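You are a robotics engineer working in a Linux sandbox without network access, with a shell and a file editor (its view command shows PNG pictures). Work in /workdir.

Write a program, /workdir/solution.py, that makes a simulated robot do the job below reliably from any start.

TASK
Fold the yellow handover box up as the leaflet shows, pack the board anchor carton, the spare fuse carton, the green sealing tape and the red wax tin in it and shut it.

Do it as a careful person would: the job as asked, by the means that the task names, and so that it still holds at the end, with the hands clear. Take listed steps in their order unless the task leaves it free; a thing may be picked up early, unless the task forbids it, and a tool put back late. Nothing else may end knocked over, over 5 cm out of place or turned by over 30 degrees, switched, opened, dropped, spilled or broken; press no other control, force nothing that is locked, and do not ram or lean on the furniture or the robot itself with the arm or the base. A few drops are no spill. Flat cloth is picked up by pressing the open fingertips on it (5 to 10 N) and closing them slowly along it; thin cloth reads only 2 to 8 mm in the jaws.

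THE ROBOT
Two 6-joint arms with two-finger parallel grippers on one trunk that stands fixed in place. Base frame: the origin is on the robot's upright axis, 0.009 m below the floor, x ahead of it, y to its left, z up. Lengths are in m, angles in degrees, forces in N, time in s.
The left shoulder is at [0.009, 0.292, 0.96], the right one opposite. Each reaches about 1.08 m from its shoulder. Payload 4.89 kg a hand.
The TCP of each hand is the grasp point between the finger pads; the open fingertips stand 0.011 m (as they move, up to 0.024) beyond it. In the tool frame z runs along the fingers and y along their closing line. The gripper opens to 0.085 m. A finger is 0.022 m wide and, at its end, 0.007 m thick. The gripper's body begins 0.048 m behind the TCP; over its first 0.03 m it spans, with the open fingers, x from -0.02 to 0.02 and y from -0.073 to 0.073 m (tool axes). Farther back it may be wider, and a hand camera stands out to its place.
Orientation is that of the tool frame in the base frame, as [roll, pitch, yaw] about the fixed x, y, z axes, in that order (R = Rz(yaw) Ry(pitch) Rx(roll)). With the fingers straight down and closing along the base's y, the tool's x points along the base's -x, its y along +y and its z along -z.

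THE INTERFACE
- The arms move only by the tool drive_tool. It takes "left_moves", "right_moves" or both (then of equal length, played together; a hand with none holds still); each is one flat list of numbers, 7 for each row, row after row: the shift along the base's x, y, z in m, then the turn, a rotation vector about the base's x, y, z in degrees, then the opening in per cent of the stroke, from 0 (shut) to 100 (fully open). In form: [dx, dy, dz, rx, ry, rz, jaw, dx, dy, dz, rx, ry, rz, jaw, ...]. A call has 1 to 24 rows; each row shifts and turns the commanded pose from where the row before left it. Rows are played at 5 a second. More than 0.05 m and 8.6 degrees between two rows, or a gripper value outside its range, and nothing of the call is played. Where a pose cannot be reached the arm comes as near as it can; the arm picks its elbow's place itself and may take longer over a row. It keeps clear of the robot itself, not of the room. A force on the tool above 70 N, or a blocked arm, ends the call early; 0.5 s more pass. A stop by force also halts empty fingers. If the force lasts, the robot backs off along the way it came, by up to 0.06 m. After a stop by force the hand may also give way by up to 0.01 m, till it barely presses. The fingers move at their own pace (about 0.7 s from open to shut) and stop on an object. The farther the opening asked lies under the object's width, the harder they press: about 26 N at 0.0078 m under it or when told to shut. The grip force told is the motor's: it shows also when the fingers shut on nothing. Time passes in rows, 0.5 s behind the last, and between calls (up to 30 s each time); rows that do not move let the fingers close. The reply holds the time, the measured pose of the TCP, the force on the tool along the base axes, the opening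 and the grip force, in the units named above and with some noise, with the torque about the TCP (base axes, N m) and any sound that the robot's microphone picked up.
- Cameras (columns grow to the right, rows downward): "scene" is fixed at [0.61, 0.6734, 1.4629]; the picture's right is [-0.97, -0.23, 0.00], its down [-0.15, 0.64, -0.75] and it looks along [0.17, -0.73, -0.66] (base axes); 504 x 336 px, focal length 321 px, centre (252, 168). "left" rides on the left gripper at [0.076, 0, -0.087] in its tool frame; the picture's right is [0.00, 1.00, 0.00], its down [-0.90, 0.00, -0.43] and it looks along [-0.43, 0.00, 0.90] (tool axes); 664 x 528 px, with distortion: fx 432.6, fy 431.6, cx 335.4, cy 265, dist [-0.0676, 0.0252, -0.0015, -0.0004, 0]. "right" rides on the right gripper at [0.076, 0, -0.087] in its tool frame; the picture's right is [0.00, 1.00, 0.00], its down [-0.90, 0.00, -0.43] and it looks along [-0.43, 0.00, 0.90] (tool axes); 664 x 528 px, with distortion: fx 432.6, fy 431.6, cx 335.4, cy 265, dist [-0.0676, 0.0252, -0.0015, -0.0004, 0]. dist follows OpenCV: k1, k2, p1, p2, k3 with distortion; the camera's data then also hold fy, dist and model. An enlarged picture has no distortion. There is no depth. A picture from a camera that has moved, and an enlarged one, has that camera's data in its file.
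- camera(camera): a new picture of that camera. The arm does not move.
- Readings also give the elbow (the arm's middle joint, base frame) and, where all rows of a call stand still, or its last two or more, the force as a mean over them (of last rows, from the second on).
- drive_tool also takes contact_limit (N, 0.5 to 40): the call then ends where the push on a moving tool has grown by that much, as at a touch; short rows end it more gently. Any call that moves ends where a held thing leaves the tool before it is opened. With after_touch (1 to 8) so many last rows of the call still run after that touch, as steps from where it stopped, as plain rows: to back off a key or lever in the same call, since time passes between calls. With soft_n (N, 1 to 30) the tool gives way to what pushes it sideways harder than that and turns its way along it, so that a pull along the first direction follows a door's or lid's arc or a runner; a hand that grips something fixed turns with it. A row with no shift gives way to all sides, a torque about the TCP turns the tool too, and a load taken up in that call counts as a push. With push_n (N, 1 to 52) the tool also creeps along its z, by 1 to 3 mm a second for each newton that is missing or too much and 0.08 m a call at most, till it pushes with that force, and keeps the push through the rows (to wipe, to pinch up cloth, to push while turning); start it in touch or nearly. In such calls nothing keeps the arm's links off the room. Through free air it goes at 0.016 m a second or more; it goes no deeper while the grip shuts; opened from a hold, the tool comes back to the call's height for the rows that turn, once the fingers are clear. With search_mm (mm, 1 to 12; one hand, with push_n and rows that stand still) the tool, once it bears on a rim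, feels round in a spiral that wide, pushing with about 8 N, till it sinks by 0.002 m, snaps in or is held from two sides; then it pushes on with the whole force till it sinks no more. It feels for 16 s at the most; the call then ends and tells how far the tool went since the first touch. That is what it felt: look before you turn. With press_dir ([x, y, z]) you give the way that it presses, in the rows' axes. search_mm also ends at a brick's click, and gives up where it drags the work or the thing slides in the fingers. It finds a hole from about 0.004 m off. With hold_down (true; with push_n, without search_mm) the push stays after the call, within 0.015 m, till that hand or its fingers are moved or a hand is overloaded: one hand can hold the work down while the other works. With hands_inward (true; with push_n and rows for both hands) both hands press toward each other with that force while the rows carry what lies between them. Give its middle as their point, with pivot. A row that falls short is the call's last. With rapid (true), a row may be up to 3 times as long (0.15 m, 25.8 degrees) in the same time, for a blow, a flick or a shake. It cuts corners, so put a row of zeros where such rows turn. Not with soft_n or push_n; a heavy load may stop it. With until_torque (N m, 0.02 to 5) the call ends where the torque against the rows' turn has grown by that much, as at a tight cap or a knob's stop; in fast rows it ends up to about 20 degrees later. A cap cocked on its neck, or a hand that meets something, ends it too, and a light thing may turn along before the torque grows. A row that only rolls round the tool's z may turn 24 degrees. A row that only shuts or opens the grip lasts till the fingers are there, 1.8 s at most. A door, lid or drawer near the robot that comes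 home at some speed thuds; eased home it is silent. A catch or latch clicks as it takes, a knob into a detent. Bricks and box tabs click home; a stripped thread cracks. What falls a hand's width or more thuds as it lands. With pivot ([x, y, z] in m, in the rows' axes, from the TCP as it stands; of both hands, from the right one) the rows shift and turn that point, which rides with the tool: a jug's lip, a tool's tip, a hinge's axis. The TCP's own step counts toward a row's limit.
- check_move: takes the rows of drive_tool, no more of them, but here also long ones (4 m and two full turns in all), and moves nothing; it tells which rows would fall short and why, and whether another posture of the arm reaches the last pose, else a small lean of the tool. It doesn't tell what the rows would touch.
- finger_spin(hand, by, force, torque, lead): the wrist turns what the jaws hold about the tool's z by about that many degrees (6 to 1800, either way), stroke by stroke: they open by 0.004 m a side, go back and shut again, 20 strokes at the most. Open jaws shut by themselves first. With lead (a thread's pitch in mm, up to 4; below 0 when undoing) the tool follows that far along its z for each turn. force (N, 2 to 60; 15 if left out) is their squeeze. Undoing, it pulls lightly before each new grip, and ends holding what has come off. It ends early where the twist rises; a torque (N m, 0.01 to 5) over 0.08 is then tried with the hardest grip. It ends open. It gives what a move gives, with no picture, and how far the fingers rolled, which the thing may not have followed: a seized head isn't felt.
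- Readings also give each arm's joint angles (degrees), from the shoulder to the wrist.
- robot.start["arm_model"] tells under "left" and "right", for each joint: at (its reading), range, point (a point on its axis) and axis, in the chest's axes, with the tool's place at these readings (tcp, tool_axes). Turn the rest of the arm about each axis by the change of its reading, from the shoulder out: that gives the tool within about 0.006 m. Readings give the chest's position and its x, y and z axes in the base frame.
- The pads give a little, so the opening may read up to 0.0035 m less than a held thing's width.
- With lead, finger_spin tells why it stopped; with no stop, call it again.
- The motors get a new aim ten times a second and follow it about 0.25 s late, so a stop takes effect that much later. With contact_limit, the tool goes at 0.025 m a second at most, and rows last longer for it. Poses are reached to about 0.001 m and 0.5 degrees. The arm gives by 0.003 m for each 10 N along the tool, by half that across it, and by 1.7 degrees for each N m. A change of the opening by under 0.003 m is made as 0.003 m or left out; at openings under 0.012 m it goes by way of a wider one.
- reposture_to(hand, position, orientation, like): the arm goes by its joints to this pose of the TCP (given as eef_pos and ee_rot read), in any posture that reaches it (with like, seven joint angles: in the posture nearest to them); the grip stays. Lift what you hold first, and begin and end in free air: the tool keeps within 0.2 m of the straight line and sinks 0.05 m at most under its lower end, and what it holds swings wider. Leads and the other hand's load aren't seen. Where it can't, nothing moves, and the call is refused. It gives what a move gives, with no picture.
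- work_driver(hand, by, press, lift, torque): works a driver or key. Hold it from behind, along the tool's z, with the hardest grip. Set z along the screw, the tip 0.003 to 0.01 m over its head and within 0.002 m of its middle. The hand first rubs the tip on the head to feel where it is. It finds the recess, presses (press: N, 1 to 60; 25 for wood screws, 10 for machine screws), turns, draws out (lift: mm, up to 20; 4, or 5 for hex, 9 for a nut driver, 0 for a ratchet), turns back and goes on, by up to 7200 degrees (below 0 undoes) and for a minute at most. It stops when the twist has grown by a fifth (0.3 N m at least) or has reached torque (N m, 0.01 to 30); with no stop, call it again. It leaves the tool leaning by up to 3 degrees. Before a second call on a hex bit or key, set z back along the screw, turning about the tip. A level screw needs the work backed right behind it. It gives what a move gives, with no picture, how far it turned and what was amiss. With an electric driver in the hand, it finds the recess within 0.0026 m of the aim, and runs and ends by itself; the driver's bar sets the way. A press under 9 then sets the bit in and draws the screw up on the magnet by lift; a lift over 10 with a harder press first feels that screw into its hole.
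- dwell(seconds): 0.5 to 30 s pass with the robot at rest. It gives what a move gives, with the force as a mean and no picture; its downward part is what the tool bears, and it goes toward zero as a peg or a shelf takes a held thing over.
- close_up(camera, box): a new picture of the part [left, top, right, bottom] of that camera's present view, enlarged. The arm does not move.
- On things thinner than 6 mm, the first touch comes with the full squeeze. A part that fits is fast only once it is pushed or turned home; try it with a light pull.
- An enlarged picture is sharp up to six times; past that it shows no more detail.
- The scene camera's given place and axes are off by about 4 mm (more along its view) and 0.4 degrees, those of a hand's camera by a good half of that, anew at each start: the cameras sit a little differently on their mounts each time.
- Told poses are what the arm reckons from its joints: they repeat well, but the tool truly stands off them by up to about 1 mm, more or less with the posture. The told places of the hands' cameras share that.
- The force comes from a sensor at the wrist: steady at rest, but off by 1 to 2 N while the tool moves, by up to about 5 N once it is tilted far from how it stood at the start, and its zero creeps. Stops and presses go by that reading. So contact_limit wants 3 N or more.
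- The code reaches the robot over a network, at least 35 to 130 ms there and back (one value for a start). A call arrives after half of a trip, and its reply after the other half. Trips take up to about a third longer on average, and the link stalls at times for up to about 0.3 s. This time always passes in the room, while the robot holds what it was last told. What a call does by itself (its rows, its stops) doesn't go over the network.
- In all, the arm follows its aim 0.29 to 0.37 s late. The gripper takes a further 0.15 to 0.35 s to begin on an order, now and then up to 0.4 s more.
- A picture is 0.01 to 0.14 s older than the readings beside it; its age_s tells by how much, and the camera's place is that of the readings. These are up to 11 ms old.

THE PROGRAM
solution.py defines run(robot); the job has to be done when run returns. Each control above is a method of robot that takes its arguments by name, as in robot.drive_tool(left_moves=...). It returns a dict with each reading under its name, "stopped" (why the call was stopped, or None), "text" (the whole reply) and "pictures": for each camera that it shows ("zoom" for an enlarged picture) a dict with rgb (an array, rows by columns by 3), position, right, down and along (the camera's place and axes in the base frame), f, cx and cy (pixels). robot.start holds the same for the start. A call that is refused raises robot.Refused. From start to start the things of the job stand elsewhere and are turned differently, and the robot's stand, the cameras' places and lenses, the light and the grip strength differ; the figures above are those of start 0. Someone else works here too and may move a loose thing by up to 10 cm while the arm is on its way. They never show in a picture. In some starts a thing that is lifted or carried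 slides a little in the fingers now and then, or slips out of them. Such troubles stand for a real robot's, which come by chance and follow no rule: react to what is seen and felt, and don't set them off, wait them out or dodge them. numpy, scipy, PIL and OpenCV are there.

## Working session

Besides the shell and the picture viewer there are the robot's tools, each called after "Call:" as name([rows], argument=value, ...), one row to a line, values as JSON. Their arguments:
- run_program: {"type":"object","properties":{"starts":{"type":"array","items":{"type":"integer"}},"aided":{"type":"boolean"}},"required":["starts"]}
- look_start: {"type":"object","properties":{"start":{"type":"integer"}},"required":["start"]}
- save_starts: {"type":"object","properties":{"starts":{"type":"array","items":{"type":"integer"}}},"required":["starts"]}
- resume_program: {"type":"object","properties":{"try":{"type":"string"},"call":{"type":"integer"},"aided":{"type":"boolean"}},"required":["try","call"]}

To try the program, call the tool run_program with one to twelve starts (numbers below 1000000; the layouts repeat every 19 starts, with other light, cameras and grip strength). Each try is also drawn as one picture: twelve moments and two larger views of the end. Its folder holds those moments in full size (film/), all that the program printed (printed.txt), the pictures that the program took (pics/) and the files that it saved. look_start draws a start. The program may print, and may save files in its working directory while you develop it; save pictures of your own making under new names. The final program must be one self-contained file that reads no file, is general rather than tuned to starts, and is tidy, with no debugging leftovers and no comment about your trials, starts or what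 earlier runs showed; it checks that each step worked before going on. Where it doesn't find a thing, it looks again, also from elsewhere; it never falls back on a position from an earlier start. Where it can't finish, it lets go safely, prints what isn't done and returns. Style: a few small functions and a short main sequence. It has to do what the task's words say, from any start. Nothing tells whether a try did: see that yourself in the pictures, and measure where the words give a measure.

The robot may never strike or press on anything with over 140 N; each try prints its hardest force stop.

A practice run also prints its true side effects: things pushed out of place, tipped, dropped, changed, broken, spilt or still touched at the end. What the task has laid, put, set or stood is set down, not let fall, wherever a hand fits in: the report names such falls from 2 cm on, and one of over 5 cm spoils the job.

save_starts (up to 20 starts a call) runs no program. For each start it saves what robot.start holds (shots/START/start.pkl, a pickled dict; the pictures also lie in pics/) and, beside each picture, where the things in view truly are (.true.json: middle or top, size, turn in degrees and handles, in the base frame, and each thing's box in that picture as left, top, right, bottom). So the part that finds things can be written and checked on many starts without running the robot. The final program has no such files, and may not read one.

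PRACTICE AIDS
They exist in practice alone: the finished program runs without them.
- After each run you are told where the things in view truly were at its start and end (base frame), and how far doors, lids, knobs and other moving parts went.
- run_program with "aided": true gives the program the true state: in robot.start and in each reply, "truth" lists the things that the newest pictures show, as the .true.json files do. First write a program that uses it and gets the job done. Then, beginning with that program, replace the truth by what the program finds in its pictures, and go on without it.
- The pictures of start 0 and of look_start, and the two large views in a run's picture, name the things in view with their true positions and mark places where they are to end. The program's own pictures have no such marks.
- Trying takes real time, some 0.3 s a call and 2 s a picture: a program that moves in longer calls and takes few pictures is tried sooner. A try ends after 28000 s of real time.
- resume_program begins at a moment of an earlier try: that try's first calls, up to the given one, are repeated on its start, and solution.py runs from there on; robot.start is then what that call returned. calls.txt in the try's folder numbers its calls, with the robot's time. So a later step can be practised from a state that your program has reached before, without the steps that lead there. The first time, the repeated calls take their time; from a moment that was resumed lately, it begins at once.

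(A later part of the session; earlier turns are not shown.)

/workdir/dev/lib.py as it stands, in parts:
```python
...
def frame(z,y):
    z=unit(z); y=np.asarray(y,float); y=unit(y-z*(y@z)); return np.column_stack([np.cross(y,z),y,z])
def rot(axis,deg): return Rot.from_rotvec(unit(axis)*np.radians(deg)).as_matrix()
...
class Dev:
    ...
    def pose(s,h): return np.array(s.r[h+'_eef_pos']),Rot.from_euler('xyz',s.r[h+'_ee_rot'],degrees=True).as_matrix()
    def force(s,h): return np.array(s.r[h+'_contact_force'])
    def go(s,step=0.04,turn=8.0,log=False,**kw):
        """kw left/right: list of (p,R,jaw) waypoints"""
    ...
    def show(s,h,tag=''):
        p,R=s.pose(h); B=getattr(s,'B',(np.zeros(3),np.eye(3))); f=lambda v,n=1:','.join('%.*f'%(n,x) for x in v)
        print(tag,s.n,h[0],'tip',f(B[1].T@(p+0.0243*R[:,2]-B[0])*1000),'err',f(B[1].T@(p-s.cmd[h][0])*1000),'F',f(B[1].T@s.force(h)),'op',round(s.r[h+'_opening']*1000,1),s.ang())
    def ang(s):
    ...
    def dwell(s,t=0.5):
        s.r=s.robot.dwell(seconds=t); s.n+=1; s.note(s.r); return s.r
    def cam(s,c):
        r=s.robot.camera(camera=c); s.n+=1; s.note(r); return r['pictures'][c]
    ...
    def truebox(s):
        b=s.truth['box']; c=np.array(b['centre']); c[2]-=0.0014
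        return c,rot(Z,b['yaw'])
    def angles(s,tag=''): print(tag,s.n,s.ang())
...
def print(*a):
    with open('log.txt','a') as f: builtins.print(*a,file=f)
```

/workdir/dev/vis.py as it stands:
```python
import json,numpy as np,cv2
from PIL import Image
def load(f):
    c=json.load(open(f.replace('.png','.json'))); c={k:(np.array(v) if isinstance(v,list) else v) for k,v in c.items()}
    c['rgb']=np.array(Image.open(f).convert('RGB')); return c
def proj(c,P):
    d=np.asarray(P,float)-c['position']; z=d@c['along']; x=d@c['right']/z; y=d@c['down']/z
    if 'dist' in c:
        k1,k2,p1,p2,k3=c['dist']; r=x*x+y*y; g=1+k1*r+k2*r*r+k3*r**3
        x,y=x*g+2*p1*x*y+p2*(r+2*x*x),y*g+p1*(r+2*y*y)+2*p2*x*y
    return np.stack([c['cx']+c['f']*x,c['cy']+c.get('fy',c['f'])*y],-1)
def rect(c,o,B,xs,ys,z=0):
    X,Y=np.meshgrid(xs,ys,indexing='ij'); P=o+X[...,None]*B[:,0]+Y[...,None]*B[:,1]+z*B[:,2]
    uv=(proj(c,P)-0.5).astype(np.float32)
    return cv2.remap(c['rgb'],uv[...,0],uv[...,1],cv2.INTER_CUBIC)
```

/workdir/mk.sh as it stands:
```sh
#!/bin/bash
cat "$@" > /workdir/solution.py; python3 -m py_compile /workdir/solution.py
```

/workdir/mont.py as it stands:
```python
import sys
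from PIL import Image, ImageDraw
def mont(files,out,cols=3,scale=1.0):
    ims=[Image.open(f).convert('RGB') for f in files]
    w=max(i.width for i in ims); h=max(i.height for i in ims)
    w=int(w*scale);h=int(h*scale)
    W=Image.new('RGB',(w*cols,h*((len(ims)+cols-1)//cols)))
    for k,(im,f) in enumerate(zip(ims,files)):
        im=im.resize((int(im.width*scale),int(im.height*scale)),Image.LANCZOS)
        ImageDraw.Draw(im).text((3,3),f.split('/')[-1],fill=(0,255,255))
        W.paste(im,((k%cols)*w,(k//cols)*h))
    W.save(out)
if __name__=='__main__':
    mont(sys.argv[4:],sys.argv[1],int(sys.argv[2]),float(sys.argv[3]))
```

Call:
run_program(starts=[7], aided=true)

```text
start 7: the program ran to its end; ended at 46 s after 34 calls; force stops 0; side effects: spares is still touched; picture: runs/007_start7/film.png
truly, at the start (base frame, m): yellow handover box middle [0.736, 0.188, 0.739], turned 10.0 degrees; board anchor carton middle [0.86, -0.182, 0.76], turned -172.0 degrees; yellow handover box inside top [0.735, 0.189, 0.741], turned 10.0 degrees; spare fuse carton middle [0.942, -0.078, 0.76], turned -166.0 degrees; green sealing tape middle [0.844, -0.097, 0.759], turned -169.0 degrees; red wax tin middle [0.958, -0.163, 0.76], turned -169.0 degrees; yellow handover box lid middle [0.695, 0.426, 0.739], turned to 0.0 degrees (shut 90.0, open 0.0); yellow handover box back wall middle [0.715, 0.309, 0.739], turned to -0.0 degrees (shut 90.0, open 0.0); yellow handover box left lid wing middle [0.588, 0.411, 0.739], turned to 0.0 degrees (shut 90.0, open 0.0); yellow handover box left back ear middle [0.599, 0.289, 0.739], turned to 0.0 degrees (shut 90.0, open 0.0); yellow handover box right lid wing middle [0.801, 0.447, 0.739], turned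 to 0.0 degrees (shut 90.0, open 0.0); yellow handover box lid flap middle [0.676, 0.537, 0.739], turned to 0.0 degrees (shut 90.0, open 0.0); yellow handover box right back ear middle [0.831, 0.328, 0.739], turned to 0.0 degrees (shut 90.0, open 0.0); yellow handover box left front ear middle [0.64, 0.047, 0.739], turned to -0.0 degrees (shut 90.0, open 0.0); yellow handover box left side middle [0.619, 0.168, 0.739], turned to 0.0 degrees (shut 90.0, open 0.0); yellow handover box inner wall middle [0.766, 0.008, 0.739], turned to -0.0 degrees (shut 90.0, open 0.0)
truly, at the end (base frame, m): yellow handover box middle [0.737, 0.188, 0.739], turned 9.0 degrees; board anchor carton middle [0.86, -0.182, 0.76], turned -172.0 degrees; yellow handover box inside top [0.737, 0.19, 0.741], turned 9.0 degrees; spare fuse carton middle [0.942, -0.078, 0.76], turned -166.0 degrees; green sealing tape middle [0.844, -0.097, 0.759], turned -169.0 degrees; red wax tin middle [0.958, -0.163, 0.76], turned -169.0 degrees; yellow handover box front wall middle [0.757, 0.067, 0.739], turned to 0.0 degrees (shut 90.0, open 0.0); yellow handover box wall top middle [0.762, 0.037, 0.739], turned to -0.0 degrees (shut 90.0, open 0.0); yellow handover box left side middle [0.62, 0.169, 0.74], turned to 1.0 degrees (shut 90.0, open 0.0); yellow handover box left back ear middle [0.6, 0.29, 0.74], turned to 0.0 degrees (shut 90.0, open 0.0); yellow handover box right side middle [0.853, 0.208, 0.739], turned to 0.0 degrees (shut 90.0, open 0.0); yellow handover box right front ear middle [0.873, 0.087, 0.739], turned to 0.0 degrees (shut 90.0, open 0.0); yellow handover box inner wall middle [0.767, 0.008, 0.739], turned to -0.0 degrees (shut 90.0, open 0.0); yellow handover box left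 front ear middle [0.641, 0.048, 0.74], turned to 0.0 degrees (shut 90.0, open 0.0); yellow handover box back wall middle [0.717, 0.31, 0.739], turned to 0.0 degrees (shut 90.0, open 0.0); yellow handover box right back ear middle [0.833, 0.329, 0.739], turned to 0.0 degrees (shut 90.0, open 0.0)
truly, parts that move: yellow handover box lid turns from 90 (shut) to 0 (open) degrees: 0 at the start, 0 to 0 on the way, 0 at the end; yellow handover box back wall turns from 90 (shut) to 0 (open) degrees: -0 at the start, -0 to -0 on the way, 0 at the end; yellow handover box left lid wing turns from 90 (shut) to 0 (open) degrees: 0 at the start, 0 to 0 on the way, 0 at the end; yellow handover box left back ear turns from 90 (shut) to 0 (open) degrees: 0 at the start, 0 to 0 on the way, 0 at the end; yellow handover box right lid wing turns from 90 (shut) to 0 (open) degrees: 0 at the start, 0 to 0 on the way, 0 at the end; yellow handover box lid flap turns from 90 (shut) to 0 (open) degrees: 0 at the start, 0 to 0 on the way, 0 at the end; yellow handover box right back ear turns from 90 (shut) to 0 (open) degrees: 0 at the start, 0 to 0 on the way, 0 at the end; yellow handover box left front ear turns from 90 (shut) to 0 (open) degrees: -0 at the start, -0 to -0 on the way, 0 at the end
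```

```bash
cd /workdir; ./lg; python3 mont.py tmp/m.png 3 0.75 $(ls -d runs/* | tail -1)/pics/*zoom.png
```

```text
 9 l tip -105.2,49.4,-6.9 err 1.0,-0.6,0.1 F -0.6,0.0,2.6 op 85.2 | 0,0,1 y10 t0 
 9 r tip 20.0,-50.6,10.1 err -0.0,-0.5,0.1 F -1.3,-0.7,0.7 op 0.0 | 0,0,1 y10 t0 
 10 r tip 19.9,-50.7,5.5 err -0.2,-0.8,10.4 F -5.9,-2.1,19.0 op 0.0 | 0,0,1 y10 t0 
-146 12 l tip -101.6,49.1,-6.7 err 0.5,-0.9,0.6 F -1.6,-0.3,2.3 op 85.2 | 0,0,1 y10 t0 
-145 13 l tip -101.0,49.5,-6.8 err 0.2,-0.5,0.5 F -1.5,-0.9,2.2 op 85.2 | 0,0,1 y10 t0 
-144 14 l tip -100.1,49.4,-6.9 err -0.0,-0.6,0.4 F -1.0,0.8,2.4 op 85.2 | 0,0,1 y10 t0 
-143 15 l tip -99.4,49.3,-7.0 err -0.2,-0.7,0.3 F -2.3,-0.4,2.8 op 85.2 | 0,0,1 y10 t0 
-142 16 l tip -98.9,49.3,-7.1 err -0.7,-0.7,0.2 F -4.6,0.5,2.5 op 85.2 | 0,0,1 y10 t0 
2 17 l tip -98.3,49.6,-5.8 err -0.3,-0.4,-0.3 F -2.5,-0.7,-0.4 op 85.2 | 0,0,1 y10 t0 ls=0
5 18 l tip -98.2,49.4,-4.2 err -0.3,-0.7,-1.3 F -3.4,-0.4,-0.9 op 85.2 | 1,0,1 y10 t0 ls=2
10 19 l tip -96.4,49.7,1.2 err 0.9,-0.3,-0.3 F -0.5,-0.2,0.3 op 85.2 | 1,0,1 y9 t0 ls=1
15 20 l tip -95.6,49.6,5.5 err 0.8,-0.4,-0.3 F 0.1,-0.1,0.5 op 85.2 | 1,0,1 y9 t0 ls=1
20 21 l tip -94.6,49.4,9.5 err 0.4,-0.6,-0.5 F -0.5,-0.0,-0.5 op 85.2 | 1,0,1 y9 t0 ls=1
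25 22 l tip -92.9,48.9,14.2 err 0.5,-1.1,0.1 F 0.0,0.1,0.6 op 85.2 | 1,0,1 y9 t0 ls=1
30 23 l tip -90.1,49.1,17.7 err 1.2,-0.9,-0.3 F 0.0,-0.3,0.3 op 85.2 | 1,0,1 y9 t0 ls=1
35 24 l tip -88.1,49.9,21.0 err 0.8,-0.1,-0.7 F 0.3,0.6,0.3 op 85.2 | 1,0,1 y9 t0 ls=1
40 25 l tip -85.8,48.9,24.8 err 0.5,-1.1,-0.4 F -0.6,-0.4,0.3 op 85.2 | 1,0,1 y9 t0 ls=1
45 26 l tip -82.6,49.8,28.1 err 0.7,-0.2,-0.3 F -0.2,-0.3,0.7 op 85.2 | 1,0,1 y9 t0 ls=1
50 27 l tip -78.8,49.3,31.1 err 1.2,-0.7,-0.3 F -0.8,0.2,0.5 op 85.2 | 1,0,1 y9 t0 ls=1
60 28 l tip -71.5,49.0,36.6 err 1.3,-1.0,0.2 F -0.5,0.3,0.0 op 85.2 | 1,0,1 y9 t0 ls=1
 30 l tip -119.8,49.5,62.2 err 1.2,-0.5,-0.5 F 0.7,0.3,0.7 op 85.2 | 1,0,1 y9 t0 ls=1
 32 | 1,0,1 y9 t0 ls=1
 34 | 1,0,1 y9 t0 ls=1
```

View /workdir/tmp/m.png

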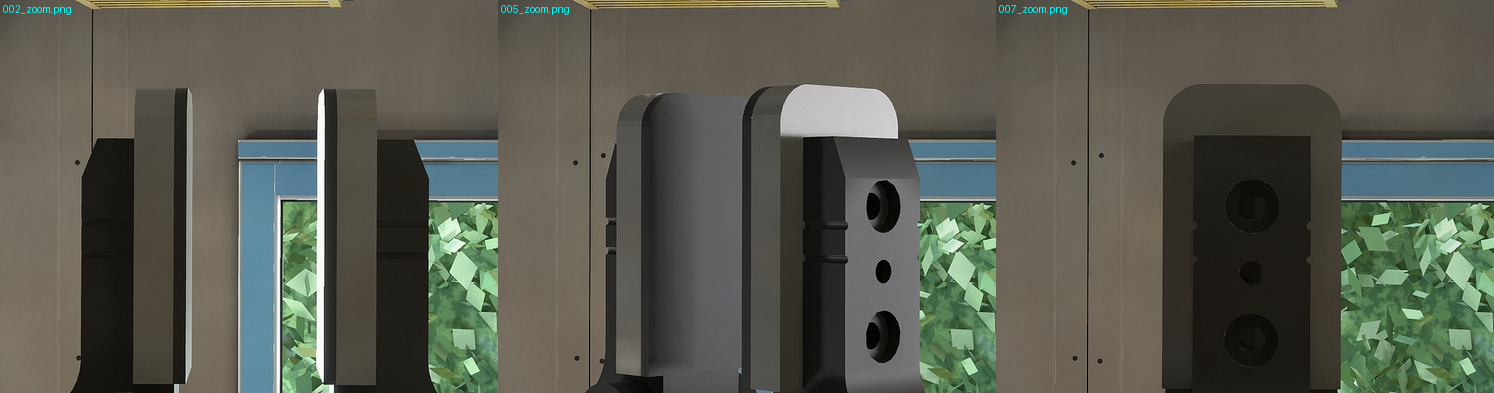

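```bash
cd /workdir; cat > dev/e5.py <<'EOF'
def run(robot):
    d=Dev(robot); c,B=d.truebox(); B=rot(Z,9.7); c=np.array([0.7356,0.1877,c[2]]); d.B=(c,B)
    W=lambda *p: c+B@np.array(p)/1000
    def tip(p,R,j=0): return (W(*p)-0.0243*R[:,2],R,j)
    def pad(p,R,sg): return (W(*p)-0.011*R[:,2]-sg*0.0425*R[:,1],R,100)
    x0,y0=-80,-290
    d.go(right=tip((x0,y0,40),B@frame(-Z,Y)))
    for ax,name in ((X,'about tool x'),(-Y,'about tool y')):
        for a in (0,5,10,20,30,45,60):
            R=B@rot(ax,a)@frame(-Z,Y)
            h=(7 if name[-1]=='x' else 11)*np.sin(np.radians(a))
            d.go(right=tip((x0,y0,15),R)); out=[]
            for dz in (-3,-5,-8):
                d.go(right=tip((x0,y0,h+dz),R),step=0.003); p,Rm=d.pose('right')
                out.append('%.1f@%.1fN'%((p+0.0243*Rm[:,2]-c)[2]*1000,d.force('right')[2]))
            d.go(right=tip((x0,y0,15),R)); print(name,a,'box %.1f'%h,out)
    R=B@frame(-Z,Y)
    for j in (10,25,50,75,100):
        d.go(right=tip((x0,y0,10),R,j))
        h=-13.3*(j/100)**2.3
        d.go(right=tip((x0,y0,h-3),R,j),step=0.003); p,Rm=d.pose('right'); print('jaw',j,d.r['right_opening'],'len %.1f'%((p-c)[2]*1000),d.force('right')[2])
        d.go(right=tip((x0,y0,10),R,j))
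    RR=B@frame([0.0,0.55,-1],Y)
    RL=B@rot(Y,-8)@frame(-Z,X)
    d.go(right=tip((x0,y0,60),R,0))
    d.go(left=pad((-165,20,60),RL,-1),right=tip((40,20,60),RR))
    d.go(left=pad((-150,20,0.3),RL,-1),right=tip((40,20,10),RR),log=True)
    d.go(right=tip((40,20,-8),RR),step=0.003,log=True)
    d.cam('right')
    for x in np.arange(-144,-135,1):
        d.go(left=pad((x,20,0.0),RL,-1)); d.show('left',x)
        if (B.T@d.force('left'))[0]<-8: break
    r=-x-91.5
    for a in (2,5,10,15,20,25,30,35,40,45,50,60):
        s,co=np.sin(np.radians(a)),np.cos(np.radians(a))
        d.go(left=pad((-91.5-r*co,20,1.4+r*s-1.4),RL,-1),step=0.002); d.show('left',a)
    d.cam('right')
    d.go(left=pad((-165,20,70),RL,-1),step=0.01,log=True)
    for i in range(2):
        d.dwell(3); d.cam('right'); d.angles()
EOF
./mk.sh dev/lib.py dev/e5.py
```

```text
(no output)
```

Call:
run_program(starts=[7], aided=true)

```text
start 7: the program ran to its end; ended at 138 s after 116 calls; force stops 0; side effects: spares is still touched; picture: runs/008_start7/film.png
truly, at the start (base frame, m): yellow handover box middle [0.736, 0.188, 0.739], turned 10.0 degrees; board anchor carton middle [0.86, -0.182, 0.76], turned -172.0 degrees; yellow handover box inside top [0.735, 0.189, 0.741], turned 10.0 degrees; spare fuse carton middle [0.942, -0.078, 0.76], turned -166.0 degrees; green sealing tape middle [0.844, -0.097, 0.759], turned -169.0 degrees; red wax tin middle [0.958, -0.163, 0.76], turned -169.0 degrees; yellow handover box lid middle [0.695, 0.426, 0.739], turned to 0.0 degrees (shut 90.0, open 0.0); yellow handover box back wall middle [0.715, 0.309, 0.739], turned to -0.0 degrees (shut 90.0, open 0.0); yellow handover box left lid wing middle [0.588, 0.411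, 0.739], turned to 0.0 degrees (shut 90.0, open 0.0); yellow handover box left back ear middle [0.599, 0.289, 0.739], turned to 0.0 degrees (shut 90.0, open 0.0); yellow handover box right lid wing middle [0.801, 0.447, 0.739], turned to 0.0 degrees (shut 90.0, open 0.0); yellow handover box lid flap middle [0.676, 0.537, 0.739], turned to 0.0 degrees (shut 90.0, open 0.0); yellow handover box right back ear middle [0.831, 0.328, 0.739], turned to 0.0 degrees (shut 90.0, open 0.0); yellow handover box left front ear middle [0.64, 0.047, 0.739], turned to -0.0 degrees (shut 90.0, open 0.0); yellow handover box left side middle [0.619, 0.168, 0.739], turned to 0.0 degrees (shut 90.0, open 0.0); yellow handover box inner wall middle [0.766, 0.008, 0.739], turned to -0.0 degrees (shut 90.0, open 0.0)
truly, at the end (base frame, m): yellow handover box middle [0.739, 0.188, 0.739], turned 10.0 degrees; board anchor carton middle [0.86, -0.182, 0.76], turned -172.0 degrees; yellow handover box inside top [0.739, 0.19, 0.741], turned 10.0 degrees; spare fuse carton middle [0.942, -0.078, 0.76], turned -166.0 degrees; green sealing tape middle [0.844, -0.097, 0.759], turned -169.0 degrees; red wax tin middle [0.958, -0.163, 0.76], turned -169.0 degrees; yellow handover box right side middle [0.856, 0.208, 0.739], turned to 0.0 degrees (shut 90.0, open 0.0); yellow handover box left side middle [0.623, 0.169, 0.739], turned to 0.0 degrees (shut 90.0, open 0.0); yellow handover box back wall middle [0.718, 0.31, 0.739], turned to 0.0 degrees (shut 90.0, open 0.0); yellow handover box left back ear middle [0.602, 0.289, 0.739], turned to 0.0 degrees (shut 90.0, open 0.0); yellow handover box front wall middle [0.76, 0.067, 0.739], turned to 0.0 degrees (shut 90.0, open 0.0); yellow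 handover box right back ear middle [0.835, 0.329, 0.739], turned to 0.0 degrees (shut 90.0, open 0.0); yellow handover box right front ear middle [0.876, 0.088, 0.739], turned to 0.0 degrees (shut 90.0, open 0.0); yellow handover box left front ear middle [0.643, 0.048, 0.739], turned to 0.0 degrees (shut 90.0, open 0.0); yellow handover box wall top middle [0.765, 0.037, 0.739], turned to -0.0 degrees (shut 90.0, open 0.0); yellow handover box inner wall middle [0.77, 0.008, 0.739], turned to -0.0 degrees (shut 90.0, open 0.0)
truly, parts that move: yellow handover box lid turns from 90 (shut) to 0 (open) degrees: 0 at the start, 0 to 0 on the way, 0 at the end; yellow handover box back wall turns from 90 (shut) to 0 (open) degrees: -0 at the start, -0 to -0 on the way, 0 at the end; yellow handover box left lid wing turns from 90 (shut) to 0 (open) degrees: 0 at the start, 0 to 0 on the way, 0 at the end; yellow handover box left back ear turns from 90 (shut) to 0 (open) degrees: 0 at the start, 0 to 0 on the way, 0 at the end; yellow handover box right lid wing turns from 90 (shut) to 0 (open) degrees: 0 at the start, 0 to 0 on the way, 0 at the end; yellow handover box lid flap turns from 90 (shut) to 0 (open) degrees: 0 at the start, 0 to 0 on the way, 0 at the end; yellow handover box right back ear turns from 90 (shut) to 0 (open) degrees: 0 at the start, 0 to 0 on the way, 0 at the end; yellow handover box left front ear turns from 90 (shut) to 0 (open) degrees: -0 at the start, -0 to -0 on the way, 0 at the end
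```

```bash
cd /workdir; ./lg
```

```text
about tool x 0 box 0.0 ['0.0@6.2N', '-0.1@11.0N', '-0.1@17.5N']
about tool x 5 box 0.6 ['0.4@5.9N', '0.3@11.9N', '0.3@15.7N']
about tool x 10 box 1.2 ['0.5@7.5N', '0.4@10.5N', '0.4@17.0N']
about tool x 20 box 2.4 ['1.4@6.1N', '1.4@10.4N', '1.4@17.4N']
about tool x 30 box 3.5 ['2.3@4.8N', '2.2@9.9N', '2.2@16.4N']
about tool x 45 box 4.9 ['3.5@5.7N', '3.5@11.0N', '3.5@18.7N']
about tool x 60 box 6.1 ['7.8@17.6N', '6.6@20.0N', '5.9@27.5N']
about tool y 0 box 0.0 ['-0.2@6.4N', '-0.2@11.2N', '-0.2@17.6N']
about tool y 5 box 1.0 ['0.9@5.7N', '0.9@11.0N', '0.8@17.6N']
about tool y 10 box 1.9 ['1.8@6.6N', '1.8@10.6N', '1.8@16.8N']
about tool y 20 box 3.8 ['3.9@4.9N', '3.8@11.0N', '3.8@14.4N']
about tool y 30 box 5.5 ['5.6@5.1N', '5.6@9.3N', '5.5@15.6N']
about tool y 45 box 7.8 ['8.1@6.3N', '8.0@10.6N', '8.1@16.9N']
about tool y 60 box 9.5 ['9.9@6.7N', '9.9@10.5N', '10.0@16.8N']
jaw 10 0.008 len 24.6 6.1
jaw 25 0.0208 len 24.3 6.9
jaw 50 0.0432 len 22.4 6.6
jaw 75 0.0644 len 18.3 7.1
jaw 100 0.0852 len 11.3 4.4
 89 l tip -106.1,20.7,-6.6 err -0.0,0.7,0.4 F -0.3,0.2,3.7 op 85.2 | 0,0,1 y10 t0 
 89 r tip 39.7,19.5,11.2 err -0.2,-0.5,1.2 F -0.2,-0.3,1.7 op 0.0 | 0,0,1 y10 t0 
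 90 r tip 40.1,19.2,3.5 err 0.1,-0.9,11.4 F -7.8,-2.0,20.6 op 0.0 | 0,0,1 y10 t0 
-144 92 l tip -100.9,20.3,-6.9 err -0.7,0.3,0.4 F -1.6,-0.2,2.8 op 85.2 | 0,0,1 y10 t0 
-143 93 l tip -99.8,20.2,-6.6 err -0.7,0.3,0.7 F -1.4,-0.8,3.3 op 85.2 | 0,0,1 y10 t0 
-142 94 l tip -99.0,20.1,-6.8 err -0.8,0.1,0.5 F -2.9,-0.2,2.7 op 85.2 | 0,0,1 y10 t0 
-141 95 l tip -98.5,20.1,-6.8 err -1.3,0.1,0.5 F -5.0,0.5,3.1 op 85.2 | 1,0,1 y10 t0 
-140 96 l tip -98.2,20.0,-6.8 err -2.0,0.1,0.5 F -5.7,0.5,3.5 op 85.6 | 1,0,1 y10 t0 
-139 97 l tip -97.7,20.4,-7.0 err -2.5,0.4,0.3 F -6.4,-1.2,3.6 op 85.6 | 1,0,1 y10 t0 
-138 98 l tip -97.2,20.4,-7.1 err -3.0,0.4,0.2 F -8.0,-0.0,3.9 op 85.6 | 2,-0,1 y10 t0 
2 99 l tip -96.3,20.2,-6.6 err -2.1,0.3,-0.9 F -7.5,-0.5,0.7 op 85.6 | 3,-0,1 y10 t0 
5 100 l tip -96.0,20.4,-3.6 err -2.0,0.4,-0.4 F -5.8,0.3,-0.9 op 85.2 | 3,-0,1 y10 t0 ls=3
10 101 l tip -95.5,20.2,-0.3 err -2.1,0.2,-1.1 F -5.9,0.6,-1.3 op 85.2 | 3,-0,1 y10 t0 ls=6
15 102 l tip -94.6,20.0,3.4 err -2.1,-0.0,-1.3 F -5.0,0.3,-2.6 op 85.2 | 3,-0,1 y10 t0 ls=10
20 103 l tip -93.5,20.4,6.6 err -2.2,0.4,-2.0 F -8.0,-0.8,-3.3 op 85.2 | 4,1,1 y10 t0 ls=14
25 104 l tip -89.6,19.9,12.0 err 0.1,-0.1,-0.4 F -0.4,-0.6,0.3 op 85.2 | 3,-0,1 y10 t0 
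30 105 l tip -87.9,19.6,15.9 err -0.1,-0.3,-0.1 F -0.0,0.3,1.1 op 85.2 | 3,-0,1 y10 t0 
35 106 l tip -85.5,19.9,19.0 err 0.1,-0.0,-0.4 F 0.2,-0.2,0.4 op 85.2 | 3,-0,1 y10 t0 
40 107 l tip -83.3,20.4,22.6 err -0.1,0.4,0.0 F -0.3,-1.0,0.2 op 85.2 | 3,-0,1 y10 t0 
45 108 l tip -80.6,19.7,25.0 err -0.2,-0.3,-0.6 F -0.4,0.1,0.6 op 85.2 | 3,-0,1 y10 t0 
50 109 l tip -77.3,20.2,28.1 err 0.1,0.2,-0.2 F -0.1,-0.2,0.9 op 85.2 | 3,-0,1 y10 t0 
60 110 l tip -70.8,20.4,32.5 err -0.0,0.4,-0.5 F -0.1,0.0,0.4 op 85.2 | 3,-0,1 y10 t0 
 112 l tip -121.6,20.4,62.2 err -0.6,0.5,-0.5 F 0.2,-0.3,1.2 op 85.2 | 3,-0,1 y10 t0 
 114 | 3,-0,1 y10 t0 
 116 | 3,-0,1 y10 t0 
```

```bash
cd /workdir; cat > dev/e6.py <<'EOF'
def run(robot):
    d=Dev(robot); c,B=d.truebox(); B=rot(Z,9.7); c=np.array([0.7356,0.1877,c[2]]); d.B=(c,B)
    W=lambda *p: c+B@np.array(p)/1000
    def tip(p,R,j=0): return (W(*p)-0.0243*R[:,2],R,j)
    def pad(p,R,sg): return (W(*p)-0.0113*R[:,2]-sg*0.0425*R[:,1],R,100)
    RR=B@frame([0.0,0.55,-1],Y)
    RL=B@rot(Y,-5)@frame(-Z,X)
    y=20
    d.go(left=pad((-165,y,60),RL,-1),right=tip((0,y,60),RR))
    d.go(left=pad((-150,y,2),RL,-1),right=tip((0,y,10),RR),log=True)
    d.go(right=tip((-5,y-1,-15),RR),step=0.003,log=True)
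    d.cam('right')
    for x in np.arange(-144,-125,2):
        d.go(left=pad((x,y,-1.0),RL,-1)); d.show('left',x)
        if (B.T@d.force('left'))[0]<-14: break
    r=-x-91.5
    for a in (5,10,15,20,25,30,35,40,45,50,55,60,70,80):
        s,co=np.sin(np.radians(a)),np.cos(np.radians(a))
        d.go(left=pad((-91.5-r*co,y,r*s-1),RL,-1),step=0.002)
        F=B.T@d.force('left')-[0,0,0.4]; q=np.radians(d.truth['left side']['now'])
        Fr=-F[0]*np.cos(q)+F[2]*np.sin(q); Ft=-F[0]*np.sin(q)-F[2]*np.cos(q)
        d.show('left','%d r%.1f Fr%.1f Ft%.1f'%(a,r,Fr,Ft))
        if np.hypot(Fr,Ft)<1.5: break
        r-=np.clip((15-Fr)*0.3,-2,2)
    d.cam('right')
    d.go(left=pad((-165,y,70),RL,-1),step=0.01,log=True)
    for i in range(2):
        d.dwell(5); d.cam('right'); d.angles()
EOF
./mk.sh dev/lib.py dev/e6.py
```

```text
(no output)
```

Call:
run_program(starts=[7], aided=true)

```text
start 7: the program ran to its end; ended at 31 s after 19 calls; force stops 0; side effects: spares is still touched; picture: runs/009_start7/film.png
truly, at the start (base frame, m): yellow handover box middle [0.736, 0.188, 0.739], turned 10.0 degrees; board anchor carton middle [0.86, -0.182, 0.76], turned -172.0 degrees; yellow handover box inside top [0.735, 0.189, 0.741], turned 10.0 degrees; spare fuse carton middle [0.942, -0.078, 0.76], turned -166.0 degrees; green sealing tape middle [0.844, -0.097, 0.759], turned -169.0 degrees; red wax tin middle [0.958, -0.163, 0.76], turned -169.0 degrees; yellow handover box lid middle [0.695, 0.426, 0.739], turned to 0.0 degrees (shut 90.0, open 0.0); yellow handover box back wall middle [0.715, 0.309, 0.739], turned to -0.0 degrees (shut 90.0, open 0.0); yellow handover box left lid wing middle [0.588, 0.411, 0.739], turned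 to 0.0 degrees (shut 90.0, open 0.0); yellow handover box left back ear middle [0.599, 0.289, 0.739], turned to 0.0 degrees (shut 90.0, open 0.0); yellow handover box right lid wing middle [0.801, 0.447, 0.739], turned to 0.0 degrees (shut 90.0, open 0.0); yellow handover box lid flap middle [0.676, 0.537, 0.739], turned to 0.0 degrees (shut 90.0, open 0.0); yellow handover box right back ear middle [0.831, 0.328, 0.739], turned to 0.0 degrees (shut 90.0, open 0.0); yellow handover box left front ear middle [0.64, 0.047, 0.739], turned to -0.0 degrees (shut 90.0, open 0.0); yellow handover box left side middle [0.619, 0.168, 0.739], turned to 0.0 degrees (shut 90.0, open 0.0); yellow handover box inner wall middle [0.766, 0.008, 0.739], turned to -0.0 degrees (shut 90.0, open 0.0)
truly, at the end (base frame, m): yellow handover box middle [0.739, 0.187, 0.739], turned 9.0 degrees; board anchor carton middle [0.86, -0.182, 0.76], turned -172.0 degrees; yellow handover box inside top [0.738, 0.189, 0.741], turned 9.0 degrees; spare fuse carton middle [0.942, -0.078, 0.76], turned -166.0 degrees; green sealing tape middle [0.844, -0.097, 0.759], turned -169.0 degrees; red wax tin middle [0.958, -0.163, 0.76], turned -169.0 degrees; yellow handover box left side middle [0.622, 0.168, 0.739], turned to 0.1 degrees (shut 90.0, open 0.0); yellow handover box back wall middle [0.719, 0.309, 0.739], turned to 0.0 degrees (shut 90.0, open 0.0); yellow handover box right side middle [0.855, 0.207, 0.739], turned to 0.0 degrees (shut 90.0, open 0.0); yellow handover box front wall middle [0.759, 0.066, 0.739], turned to 0.1 degrees (shut 90.0, open 0.0); yellow handover box left back ear middle [0.602, 0.289, 0.739], turned to 0.0 degrees (shut 90.0, open 0.0); yellow handover box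 wall top middle [0.763, 0.036, 0.739], turned to -0.0 degrees (shut 90.0, open 0.0); yellow handover box left front ear middle [0.642, 0.047, 0.739], turned to 0.0 degrees (shut 90.0, open 0.0); yellow handover box right back ear middle [0.835, 0.327, 0.739], turned to 0.0 degrees (shut 90.0, open 0.0); yellow handover box right front ear middle [0.875, 0.086, 0.739], turned to 0.0 degrees (shut 90.0, open 0.0); yellow handover box inner wall middle [0.768, 0.007, 0.74], turned to -0.0 degrees (shut 90.0, open 0.0)
truly, parts that move: yellow handover box lid turns from 90 (shut) to 0 (open) degrees: 0 at the start, 0 to 0 on the way, 0 at the end; yellow handover box back wall turns from 90 (shut) to 0 (open) degrees: -0 at the start, -0 to -0 on the way, 0 at the end; yellow handover box left lid wing turns from 90 (shut) to 0 (open) degrees: 0 at the start, 0 to 0 on the way, 0 at the end; yellow handover box left back ear turns from 90 (shut) to 0 (open) degrees: 0 at the start, 0 to 0 on the way, 0 at the end; yellow handover box right lid wing turns from 90 (shut) to 0 (open) degrees: 0 at the start, 0 to 0 on the way, 0 at the end; yellow handover box lid flap turns from 90 (shut) to 0 (open) degrees: 0 at the start, 0 to 0 on the way, 0 at the end; yellow handover box right back ear turns from 90 (shut) to 0 (open) degrees: 0 at the start, 0 to 0 on the way, 0 at the end; yellow handover box left front ear turns from 90 (shut) to 0 (open) degrees: -0 at the start, -0 to -0 on the way, 0 at the end
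```

```bash
cd /workdir; ./lg
```

```text
 2 l tip -106.3,20.0,-7.2 err 0.3,0.0,0.0 F -0.6,0.2,1.0 op 85.2 | 0,0,1 y10 t0 
 2 r tip 0.8,19.4,10.4 err 0.9,-0.6,0.4 F -1.7,-0.0,1.5 op 0.0 | 0,0,1 y10 t0 
 3 r tip -0.9,18.6,3.5 err 3.9,-0.8,18.3 F -2.9,0.5,34.3 op 0.0 | 0,0,1 y10 t0 
-144 5 l tip -101.6,20.1,-8.9 err -1.2,0.1,1.3 F -3.0,0.6,3.2 op 85.2 | 0,0,1 y10 t0 
-142 6 l tip -100.2,19.9,-8.5 err -1.8,-0.1,1.7 F -5.7,0.5,3.8 op 85.2 | 0,0,1 y10 t0 
-140 7 l tip -99.8,19.8,-8.6 err -3.4,-0.1,1.6 F -9.5,1.1,6.0 op 85.6 | 0,0,1 y10 t0 
-138 8 l tip -99.5,19.6,-9.0 err -5.1,-0.4,1.2 F -16.4,1.9,5.0 op 85.6 | 0,0,1 y10 t0 
5 r46.5 Fr12.4 Ft3.5 9 l tip -99.3,20.2,-8.2 err -5.0,0.2,-2.0 F -12.5,0.1,-2.9 op 85.6 | 0,0,1 y10 t0 ls=0
10 r45.7 Fr13.0 Ft5.4 10 l tip -99.0,19.8,-5.3 err -5.9,-0.2,-3.0 F -13.4,0.8,-4.0 op 85.6 | 0,0,1 y10 t0 ls=4
15 r45.1 Fr14.1 Ft7.9 11 l tip -97.3,19.9,-2.1 err -5.7,-0.1,-3.5 F -15.0,3.2,-5.6 op 85.6 | 1,0,1 y9 t0 ls=7
20 r44.8 Fr16.0 Ft9.4 12 l tip -96.7,19.9,0.9 err -6.6,-0.1,-4.2 F -17.4,0.6,-5.9 op 85.6 | 2,-0,1 y9 t0 ls=10
25 r45.1 Fr0.4 Ft0.4 13 l tip -88.7,19.7,9.0 err 0.2,-0.3,0.2 F -0.4,-0.3,0.0 op 85.2 | 3,-1,1 y9 t0 
 15 l tip -121.7,19.7,60.7 err -0.2,-0.3,-0.1 F -0.5,0.3,0.0 op 85.2 | 3,-1,1 y9 t0 
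 17 | 3,-1,1 y9 t0 
 19 | 3,-1,1 y9 t0 
```

```bash
cd /workdir; python3 - <<'EOF'
s=open('dev/lib.py').read()
s=s.replace("""'F',f(B[1].T@s.force(h)),'op'""","""'F',f(B[1].T@s.force(h)),'T',f(B[1].T@np.array(s.r[h+'_wrist_torque']),2),'op'""")
open('dev/lib.py','w').write(s)
import sys; sys.path.insert(0,'dev')
from vis import *
from lib import rot,Z
ims=[]
for i in range(19):
    t={x['name']:x for x in json.load(open(f'shots/{i}/pics/000_scene.true.json'))['things']}
    z=t['yellow handover box']['centre'][2]
    xs=np.arange(1.35,0.45,-0.004); ys=np.arange(0.9,-0.62,-0.004)
    im=rect(load(f'shots/{i}/pics/000_scene.png'),np.array([0,0,z]),np.eye(3),xs,ys)
    for sy,col in ((0.42,(0,255,255)),(-0.42,(255,0,255))):
        for r in (0.925,1.05): cv2.circle(im,(int((0.9-sy)/0.004),int((1.35-0.06)/0.004)),int(r/0.004),col)
    cv2.putText(im,str(i),(5,20),0,0.7,(255,0,0),2); ims.append(im)
ims.append(ims[0]*0)
Image.fromarray(np.vstack([np.hstack(ims[k:k+4]) for k in range(0,20,4)])).save('tmp/m.png')
EOF
cat > dev/e7.py <<'EOF'
def run(robot):
    d=Dev(robot); c,B=d.truebox(); B=rot(Z,9.7); c=np.array([0.7356,0.1877,c[2]]); d.B=(c,B)
    W=lambda *p: c+B@np.array(p)/1000
    def tip(p,R,j=0): return (W(*p)-0.0243*R[:,2],R,j)
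    def pad(p,R,sg): return (W(*p)-0.0113*R[:,2]-sg*0.0425*R[:,1],R,100)
    RR=B@frame([0.0,0.55,-1],Y)
    RL=B@rot(X,-6)@frame(-Z,Y)
    x=-115
    d.go(left=pad((x,165,60),RL,1),right=tip((x,0,60),RR))
    d.go(left=pad((x,160,2),RL,1),right=tip((x,0,10),RR),log=True)
    d.go(right=tip((x-3,0,-7),RR),step=0.003,log=True)
    d.cam('right')
    for y in np.arange(156,140,-1.5):
        d.go(left=pad((x,y,-0.5),RL,1)); d.show('left',y)
        if (B.T@d.force('left'))[1]>5: break
    r=y-93.2
    for a in (5,10,15,20,25,30,35,40,45,50,55,60,70,80):
        s,co=np.sin(np.radians(a)),np.cos(np.radians(a))
        d.go(left=pad((x,93.2+r*co,r*s-0.5),RL,1),step=0.002)
        F=B.T@d.force('left')-[0,0,0.4]; q=np.radians(d.truth['left back ear']['now'])
        Fr=F[1]*np.cos(q)+F[2]*np.sin(q); Ft=F[1]*np.sin(q)-F[2]*np.cos(q)
        d.show('left','%d r%.1f Fr%.1f Ft%.1f'%(a,r,Fr,Ft))
        if np.hypot(Fr,Ft)<1.0: break
        r-=np.clip((5-Fr)*0.25,-1,1)
    d.cam('right')
    d.go(left=pad((x,170,70),RL,1),step=0.01,log=True)
    for i in range(2):
        d.dwell(5); d.cam('right'); d.angles()
EOF
./mk.sh dev/lib.py dev/e7.py
```

```text
(no output)
```

Call:
run_program(starts=[7], aided=true)

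```text
start 7: the program ran to its end; ended at 43 s after 29 calls; force stops 0; side effects: spares left side is still touched; picture: runs/010_start7/film.png
truly, at the start (base frame, m): yellow handover box middle [0.736, 0.188, 0.739], turned 10.0 degrees; board anchor carton middle [0.86, -0.182, 0.76], turned -172.0 degrees; yellow handover box inside top [0.735, 0.189, 0.741], turned 10.0 degrees; spare fuse carton middle [0.942, -0.078, 0.76], turned -166.0 degrees; green sealing tape middle [0.844, -0.097, 0.759], turned -169.0 degrees; red wax tin middle [0.958, -0.163, 0.76], turned -169.0 degrees; yellow handover box lid middle [0.695, 0.426, 0.739], turned to 0.0 degrees (shut 90.0, open 0.0); yellow handover box back wall middle [0.715, 0.309, 0.739], turned to -0.0 degrees (shut 90.0, open 0.0); yellow handover box left lid wing middle [0.588, 0.411, 0.739], turned to 0.0 degrees (shut 90.0, open 0.0); yellow handover box left back ear middle [0.599, 0.289, 0.739], turned to 0.0 degrees (shut 90.0, open 0.0); yellow handover box right lid wing middle [0.801, 0.447, 0.739], turned to 0.0 degrees (shut 90.0, open 0.0); yellow handover box lid flap middle [0.676, 0.537, 0.739], turned to 0.0 degrees (shut 90.0, open 0.0); yellow handover box right back ear middle [0.831, 0.328, 0.739], turned to 0.0 degrees (shut 90.0, open 0.0); yellow handover box left front ear middle [0.64, 0.047, 0.739], turned to -0.0 degrees (shut 90.0, open 0.0); yellow handover box left side middle [0.619, 0.168, 0.739], turned to 0.0 degrees (shut 90.0, open 0.0); yellow handover box inner wall middle [0.766, 0.008, 0.739], turned to -0.0 degrees (shut 90.0, open 0.0)
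truly, at the end (base frame, m): yellow handover box middle [0.736, 0.187, 0.739], turned 10.0 degrees; board anchor carton middle [0.86, -0.182, 0.76], turned -172.0 degrees; yellow handover box inside top [0.736, 0.189, 0.741], turned 10.0 degrees; spare fuse carton middle [0.942, -0.078, 0.76], turned -166.0 degrees; green sealing tape middle [0.844, -0.097, 0.759], turned -169.0 degrees; red wax tin middle [0.958, -0.163, 0.76], turned -169.0 degrees; yellow handover box left side middle [0.619, 0.167, 0.739], turned to -0.0 degrees (shut 90.0, open 0.0); yellow handover box left back ear middle [0.6, 0.282, 0.757], turned to 37.6 degrees (shut 90.0, open 0.0); yellow handover box left front ear middle [0.64, 0.047, 0.739], turned to 0.0 degrees (shut 90.0, open 0.0); yellow handover box back wall middle [0.715, 0.309, 0.739], turned to 0.0 degrees (shut 90.0, open 0.0); yellow handover box left lid wing middle [0.588, 0.41, 0.739], turned to -0.0 degrees (shut 90.0, open 0.0); yellow handover box front wall middle [0.757, 0.066, 0.739], turned to 0.0 degrees (shut 90.0, open 0.0); yellow handover box lid middle [0.695, 0.425, 0.739], turned to 0.0 degrees (shut 90.0, open 0.0); yellow handover box wall top middle [0.762, 0.036, 0.739], turned to -0.0 degrees (shut 90.0, open 0.0); yellow handover box inner wall middle [0.767, 0.007, 0.739], turned to -0.0 degrees (shut 90.0, open 0.0); yellow handover box right side middle [0.852, 0.207, 0.739], turned to -0.0 degrees (shut 90.0, open 0.0)
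truly, parts that move: yellow handover box lid turns from 90 (shut) to 0 (open) degrees: 0 at the start, 0 to 0 on the way, 0 at the end; yellow handover box back wall turns from 90 (shut) to 0 (open) degrees: -0 at the start, -0 to -0 on the way, 0 at the end; yellow handover box left lid wing turns from 90 (shut) to 0 (open) degrees: 0 at the start, 0 to 0 on the way, -0 at the end; yellow handover box left back ear turns from 90 (shut) to 0 (open) degrees: 0 at the start, 0 to 77.2 on the way, 37.6 at the end; yellow handover box right lid wing turns from 90 (shut) to 0 (open) degrees: 0 at the start, 0 to 0 on the way, 0 at the end; yellow handover box lid flap turns from 90 (shut) to 0 (open) degrees: 0 at the start, 0 to 0 on the way, 0 at the end; yellow handover box right back ear turns from 90 (shut) to 0 (open) degrees: 0 at the start, 0 to 0 on the way, 0 at the end; yellow handover box left front ear turns from 90 (shut) to 0 (open) degrees: -0 at the start, -0 to -0 on the way, 0 at the end
```

```bash
cd /workdir; ./lg
```

```text
 2 l tip -114.6,116.5,-5.8 err 0.4,-0.0,0.7 F 0.2,0.9,4.5 T 0.25,0.02,0.01 op 85.2 | 0,0,1 y10 t0 
 2 r tip -115.1,-0.5,10.1 err -0.1,-0.5,0.1 F -1.4,-0.2,1.9 T -0.13,-0.13,-0.10 op 0.0 | 0,0,1 y10 t0 
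 3 r tip -115.7,0.1,3.5 err 2.0,-0.1,10.4 F -1.3,-1.8,22.2 T 0.01,-0.13,-0.11 op 0.0 | 0,0,1 y10 t0 
156.0 5 l tip -114.2,113.7,-6.1 err 0.7,1.1,2.9 F -0.1,3.7,6.6 T 0.29,-0.03,0.06 op 85.6 | 0,0,1 y10 t0 
154.5 6 l tip -114.7,110.8,-8.3 err 0.3,-0.2,0.7 F 0.6,-0.1,2.1 T 0.06,0.03,0.00 op 85.2 | 0,0,1 y10 t0 
153.0 7 l tip -114.9,109.6,-8.3 err 0.1,0.1,0.7 F 0.2,1.3,2.5 T 0.13,0.03,0.02 op 85.2 | 0,0,1 y10 t0 
151.5 8 l tip -114.6,108.4,-8.3 err 0.3,0.5,0.7 F -0.1,1.7,2.8 T 0.12,-0.00,0.02 op 85.2 | 0,0,1 y10 t0 
150.0 9 l tip -114.7,108.3,-8.4 err 0.3,1.8,0.6 F 1.5,7.4,2.4 T 0.13,0.02,-0.05 op 85.2 | 0,0,1 y10 t0 
5 r56.8 Fr6.9 Ft0.9 10 l tip -114.9,108.0,-4.2 err 0.1,1.7,-0.1 F 1.8,6.9,0.0 T 0.15,0.05,-0.08 op 85.6 | 0,0,1 y10 t0 lbe=4
10 r57.3 Fr6.5 Ft0.7 11 l tip -114.9,107.3,1.1 err 0.1,1.2,0.2 F 2.2,6.5,0.7 T 0.15,0.07,-0.06 op 85.6 | 0,0,1 y10 t0 lbe=9
15 r57.6 Fr3.7 Ft1.2 12 l tip -115.1,106.0,6.4 err -0.1,0.7,0.5 F 0.9,3.9,0.2 T 0.05,-0.02,-0.04 op 85.2 | 0,-1,1 y10 t0 lbe=14
20 r57.3 Fr5.4 Ft1.4 13 l tip -114.8,104.7,11.2 err 0.2,1.2,0.6 F 1.8,5.6,0.9 T 0.06,-0.02,-0.08 op 85.6 | 0,-1,1 y10 t0 lbe=19
25 r57.4 Fr4.4 Ft0.9 14 l tip -115.1,102.8,16.0 err -0.1,1.1,0.8 F 2.1,4.4,1.4 T 0.12,-0.06,-0.07 op 85.2 | 0,-1,1 y10 t0 lbe=24
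30 r57.3 Fr4.7 Ft0.9 15 l tip -114.9,100.0,21.1 err 0.1,0.7,1.5 F 1.3,4.5,2.0 T 0.08,0.02,-0.04 op 85.2 | 0,-1,1 y10 t0 lbe=29
35 r57.2 Fr4.9 Ft1.0 16 l tip -114.8,97.5,24.7 err 0.2,0.9,0.9 F -1.2,4.6,2.3 T 0.19,0.05,0.05 op 85.6 | 0,-1,1 y10 t0 lbe=33
40 r57.2 Fr5.6 Ft0.9 17 l tip -114.9,94.7,29.1 err 0.1,1.1,1.4 F -0.7,4.9,3.2 T 0.15,0.00,0.03 op 85.6 | 0,-1,1 y10 t0 lbe=38
45 r57.3 Fr4.9 Ft1.3 18 l tip -115.0,90.8,33.2 err -0.0,0.6,1.7 F 0.7,4.5,2.9 T 0.07,0.10,0.01 op 85.2 | 0,-1,1 y10 t0 lbe=44
50 r57.3 Fr5.2 Ft1.0 19 l tip -115.1,87.1,36.9 err -0.1,0.5,2.0 F 1.0,4.2,3.7 T 0.25,0.03,-0.02 op 85.6 | 0,-1,1 y10 t0 lbe=49
55 r57.4 Fr5.1 Ft1.2 20 l tip -115.1,83.5,39.8 err -0.1,0.9,1.8 F 0.8,4.0,3.8 T 0.11,-0.02,-0.06 op 85.2 | 0,-1,1 y10 t0 lbe=53
60 r57.4 Fr5.6 Ft1.2 21 l tip -114.9,78.8,43.0 err 0.1,0.4,2.3 F 0.1,3.9,4.6 T 0.17,-0.03,-0.02 op 85.6 | 0,-1,1 y10 t0 lbe=58
70 r57.6 Fr8.3 Ft4.2 22 l tip -115.1,70.3,47.5 err -0.1,1.0,2.4 F -2.4,7.0,6.5 T -0.04,0.04,0.04 op 85.2 | 0,-1,1 y10 t0 lbe=68
80 r58.4 Fr7.4 Ft8.5 23 l tip -114.9,61.4,51.5 err 0.1,1.9,2.9 F 0.1,9.9,5.7 T -0.44,0.13,0.02 op 85.2 | 0,-1,1 y10 t0 lbe=77
 25 l tip -114.7,125.7,62.5 err 0.3,-0.6,1.0 F 0.4,-0.2,0.6 T 0.04,0.05,0.00 op 85.2 | 0,-1,1 y10 t0 lbe=37
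 27 | 0,-1,1 y10 t0 lbe=37
 29 | 0,-1,1 y10 t0 lbe=37
```

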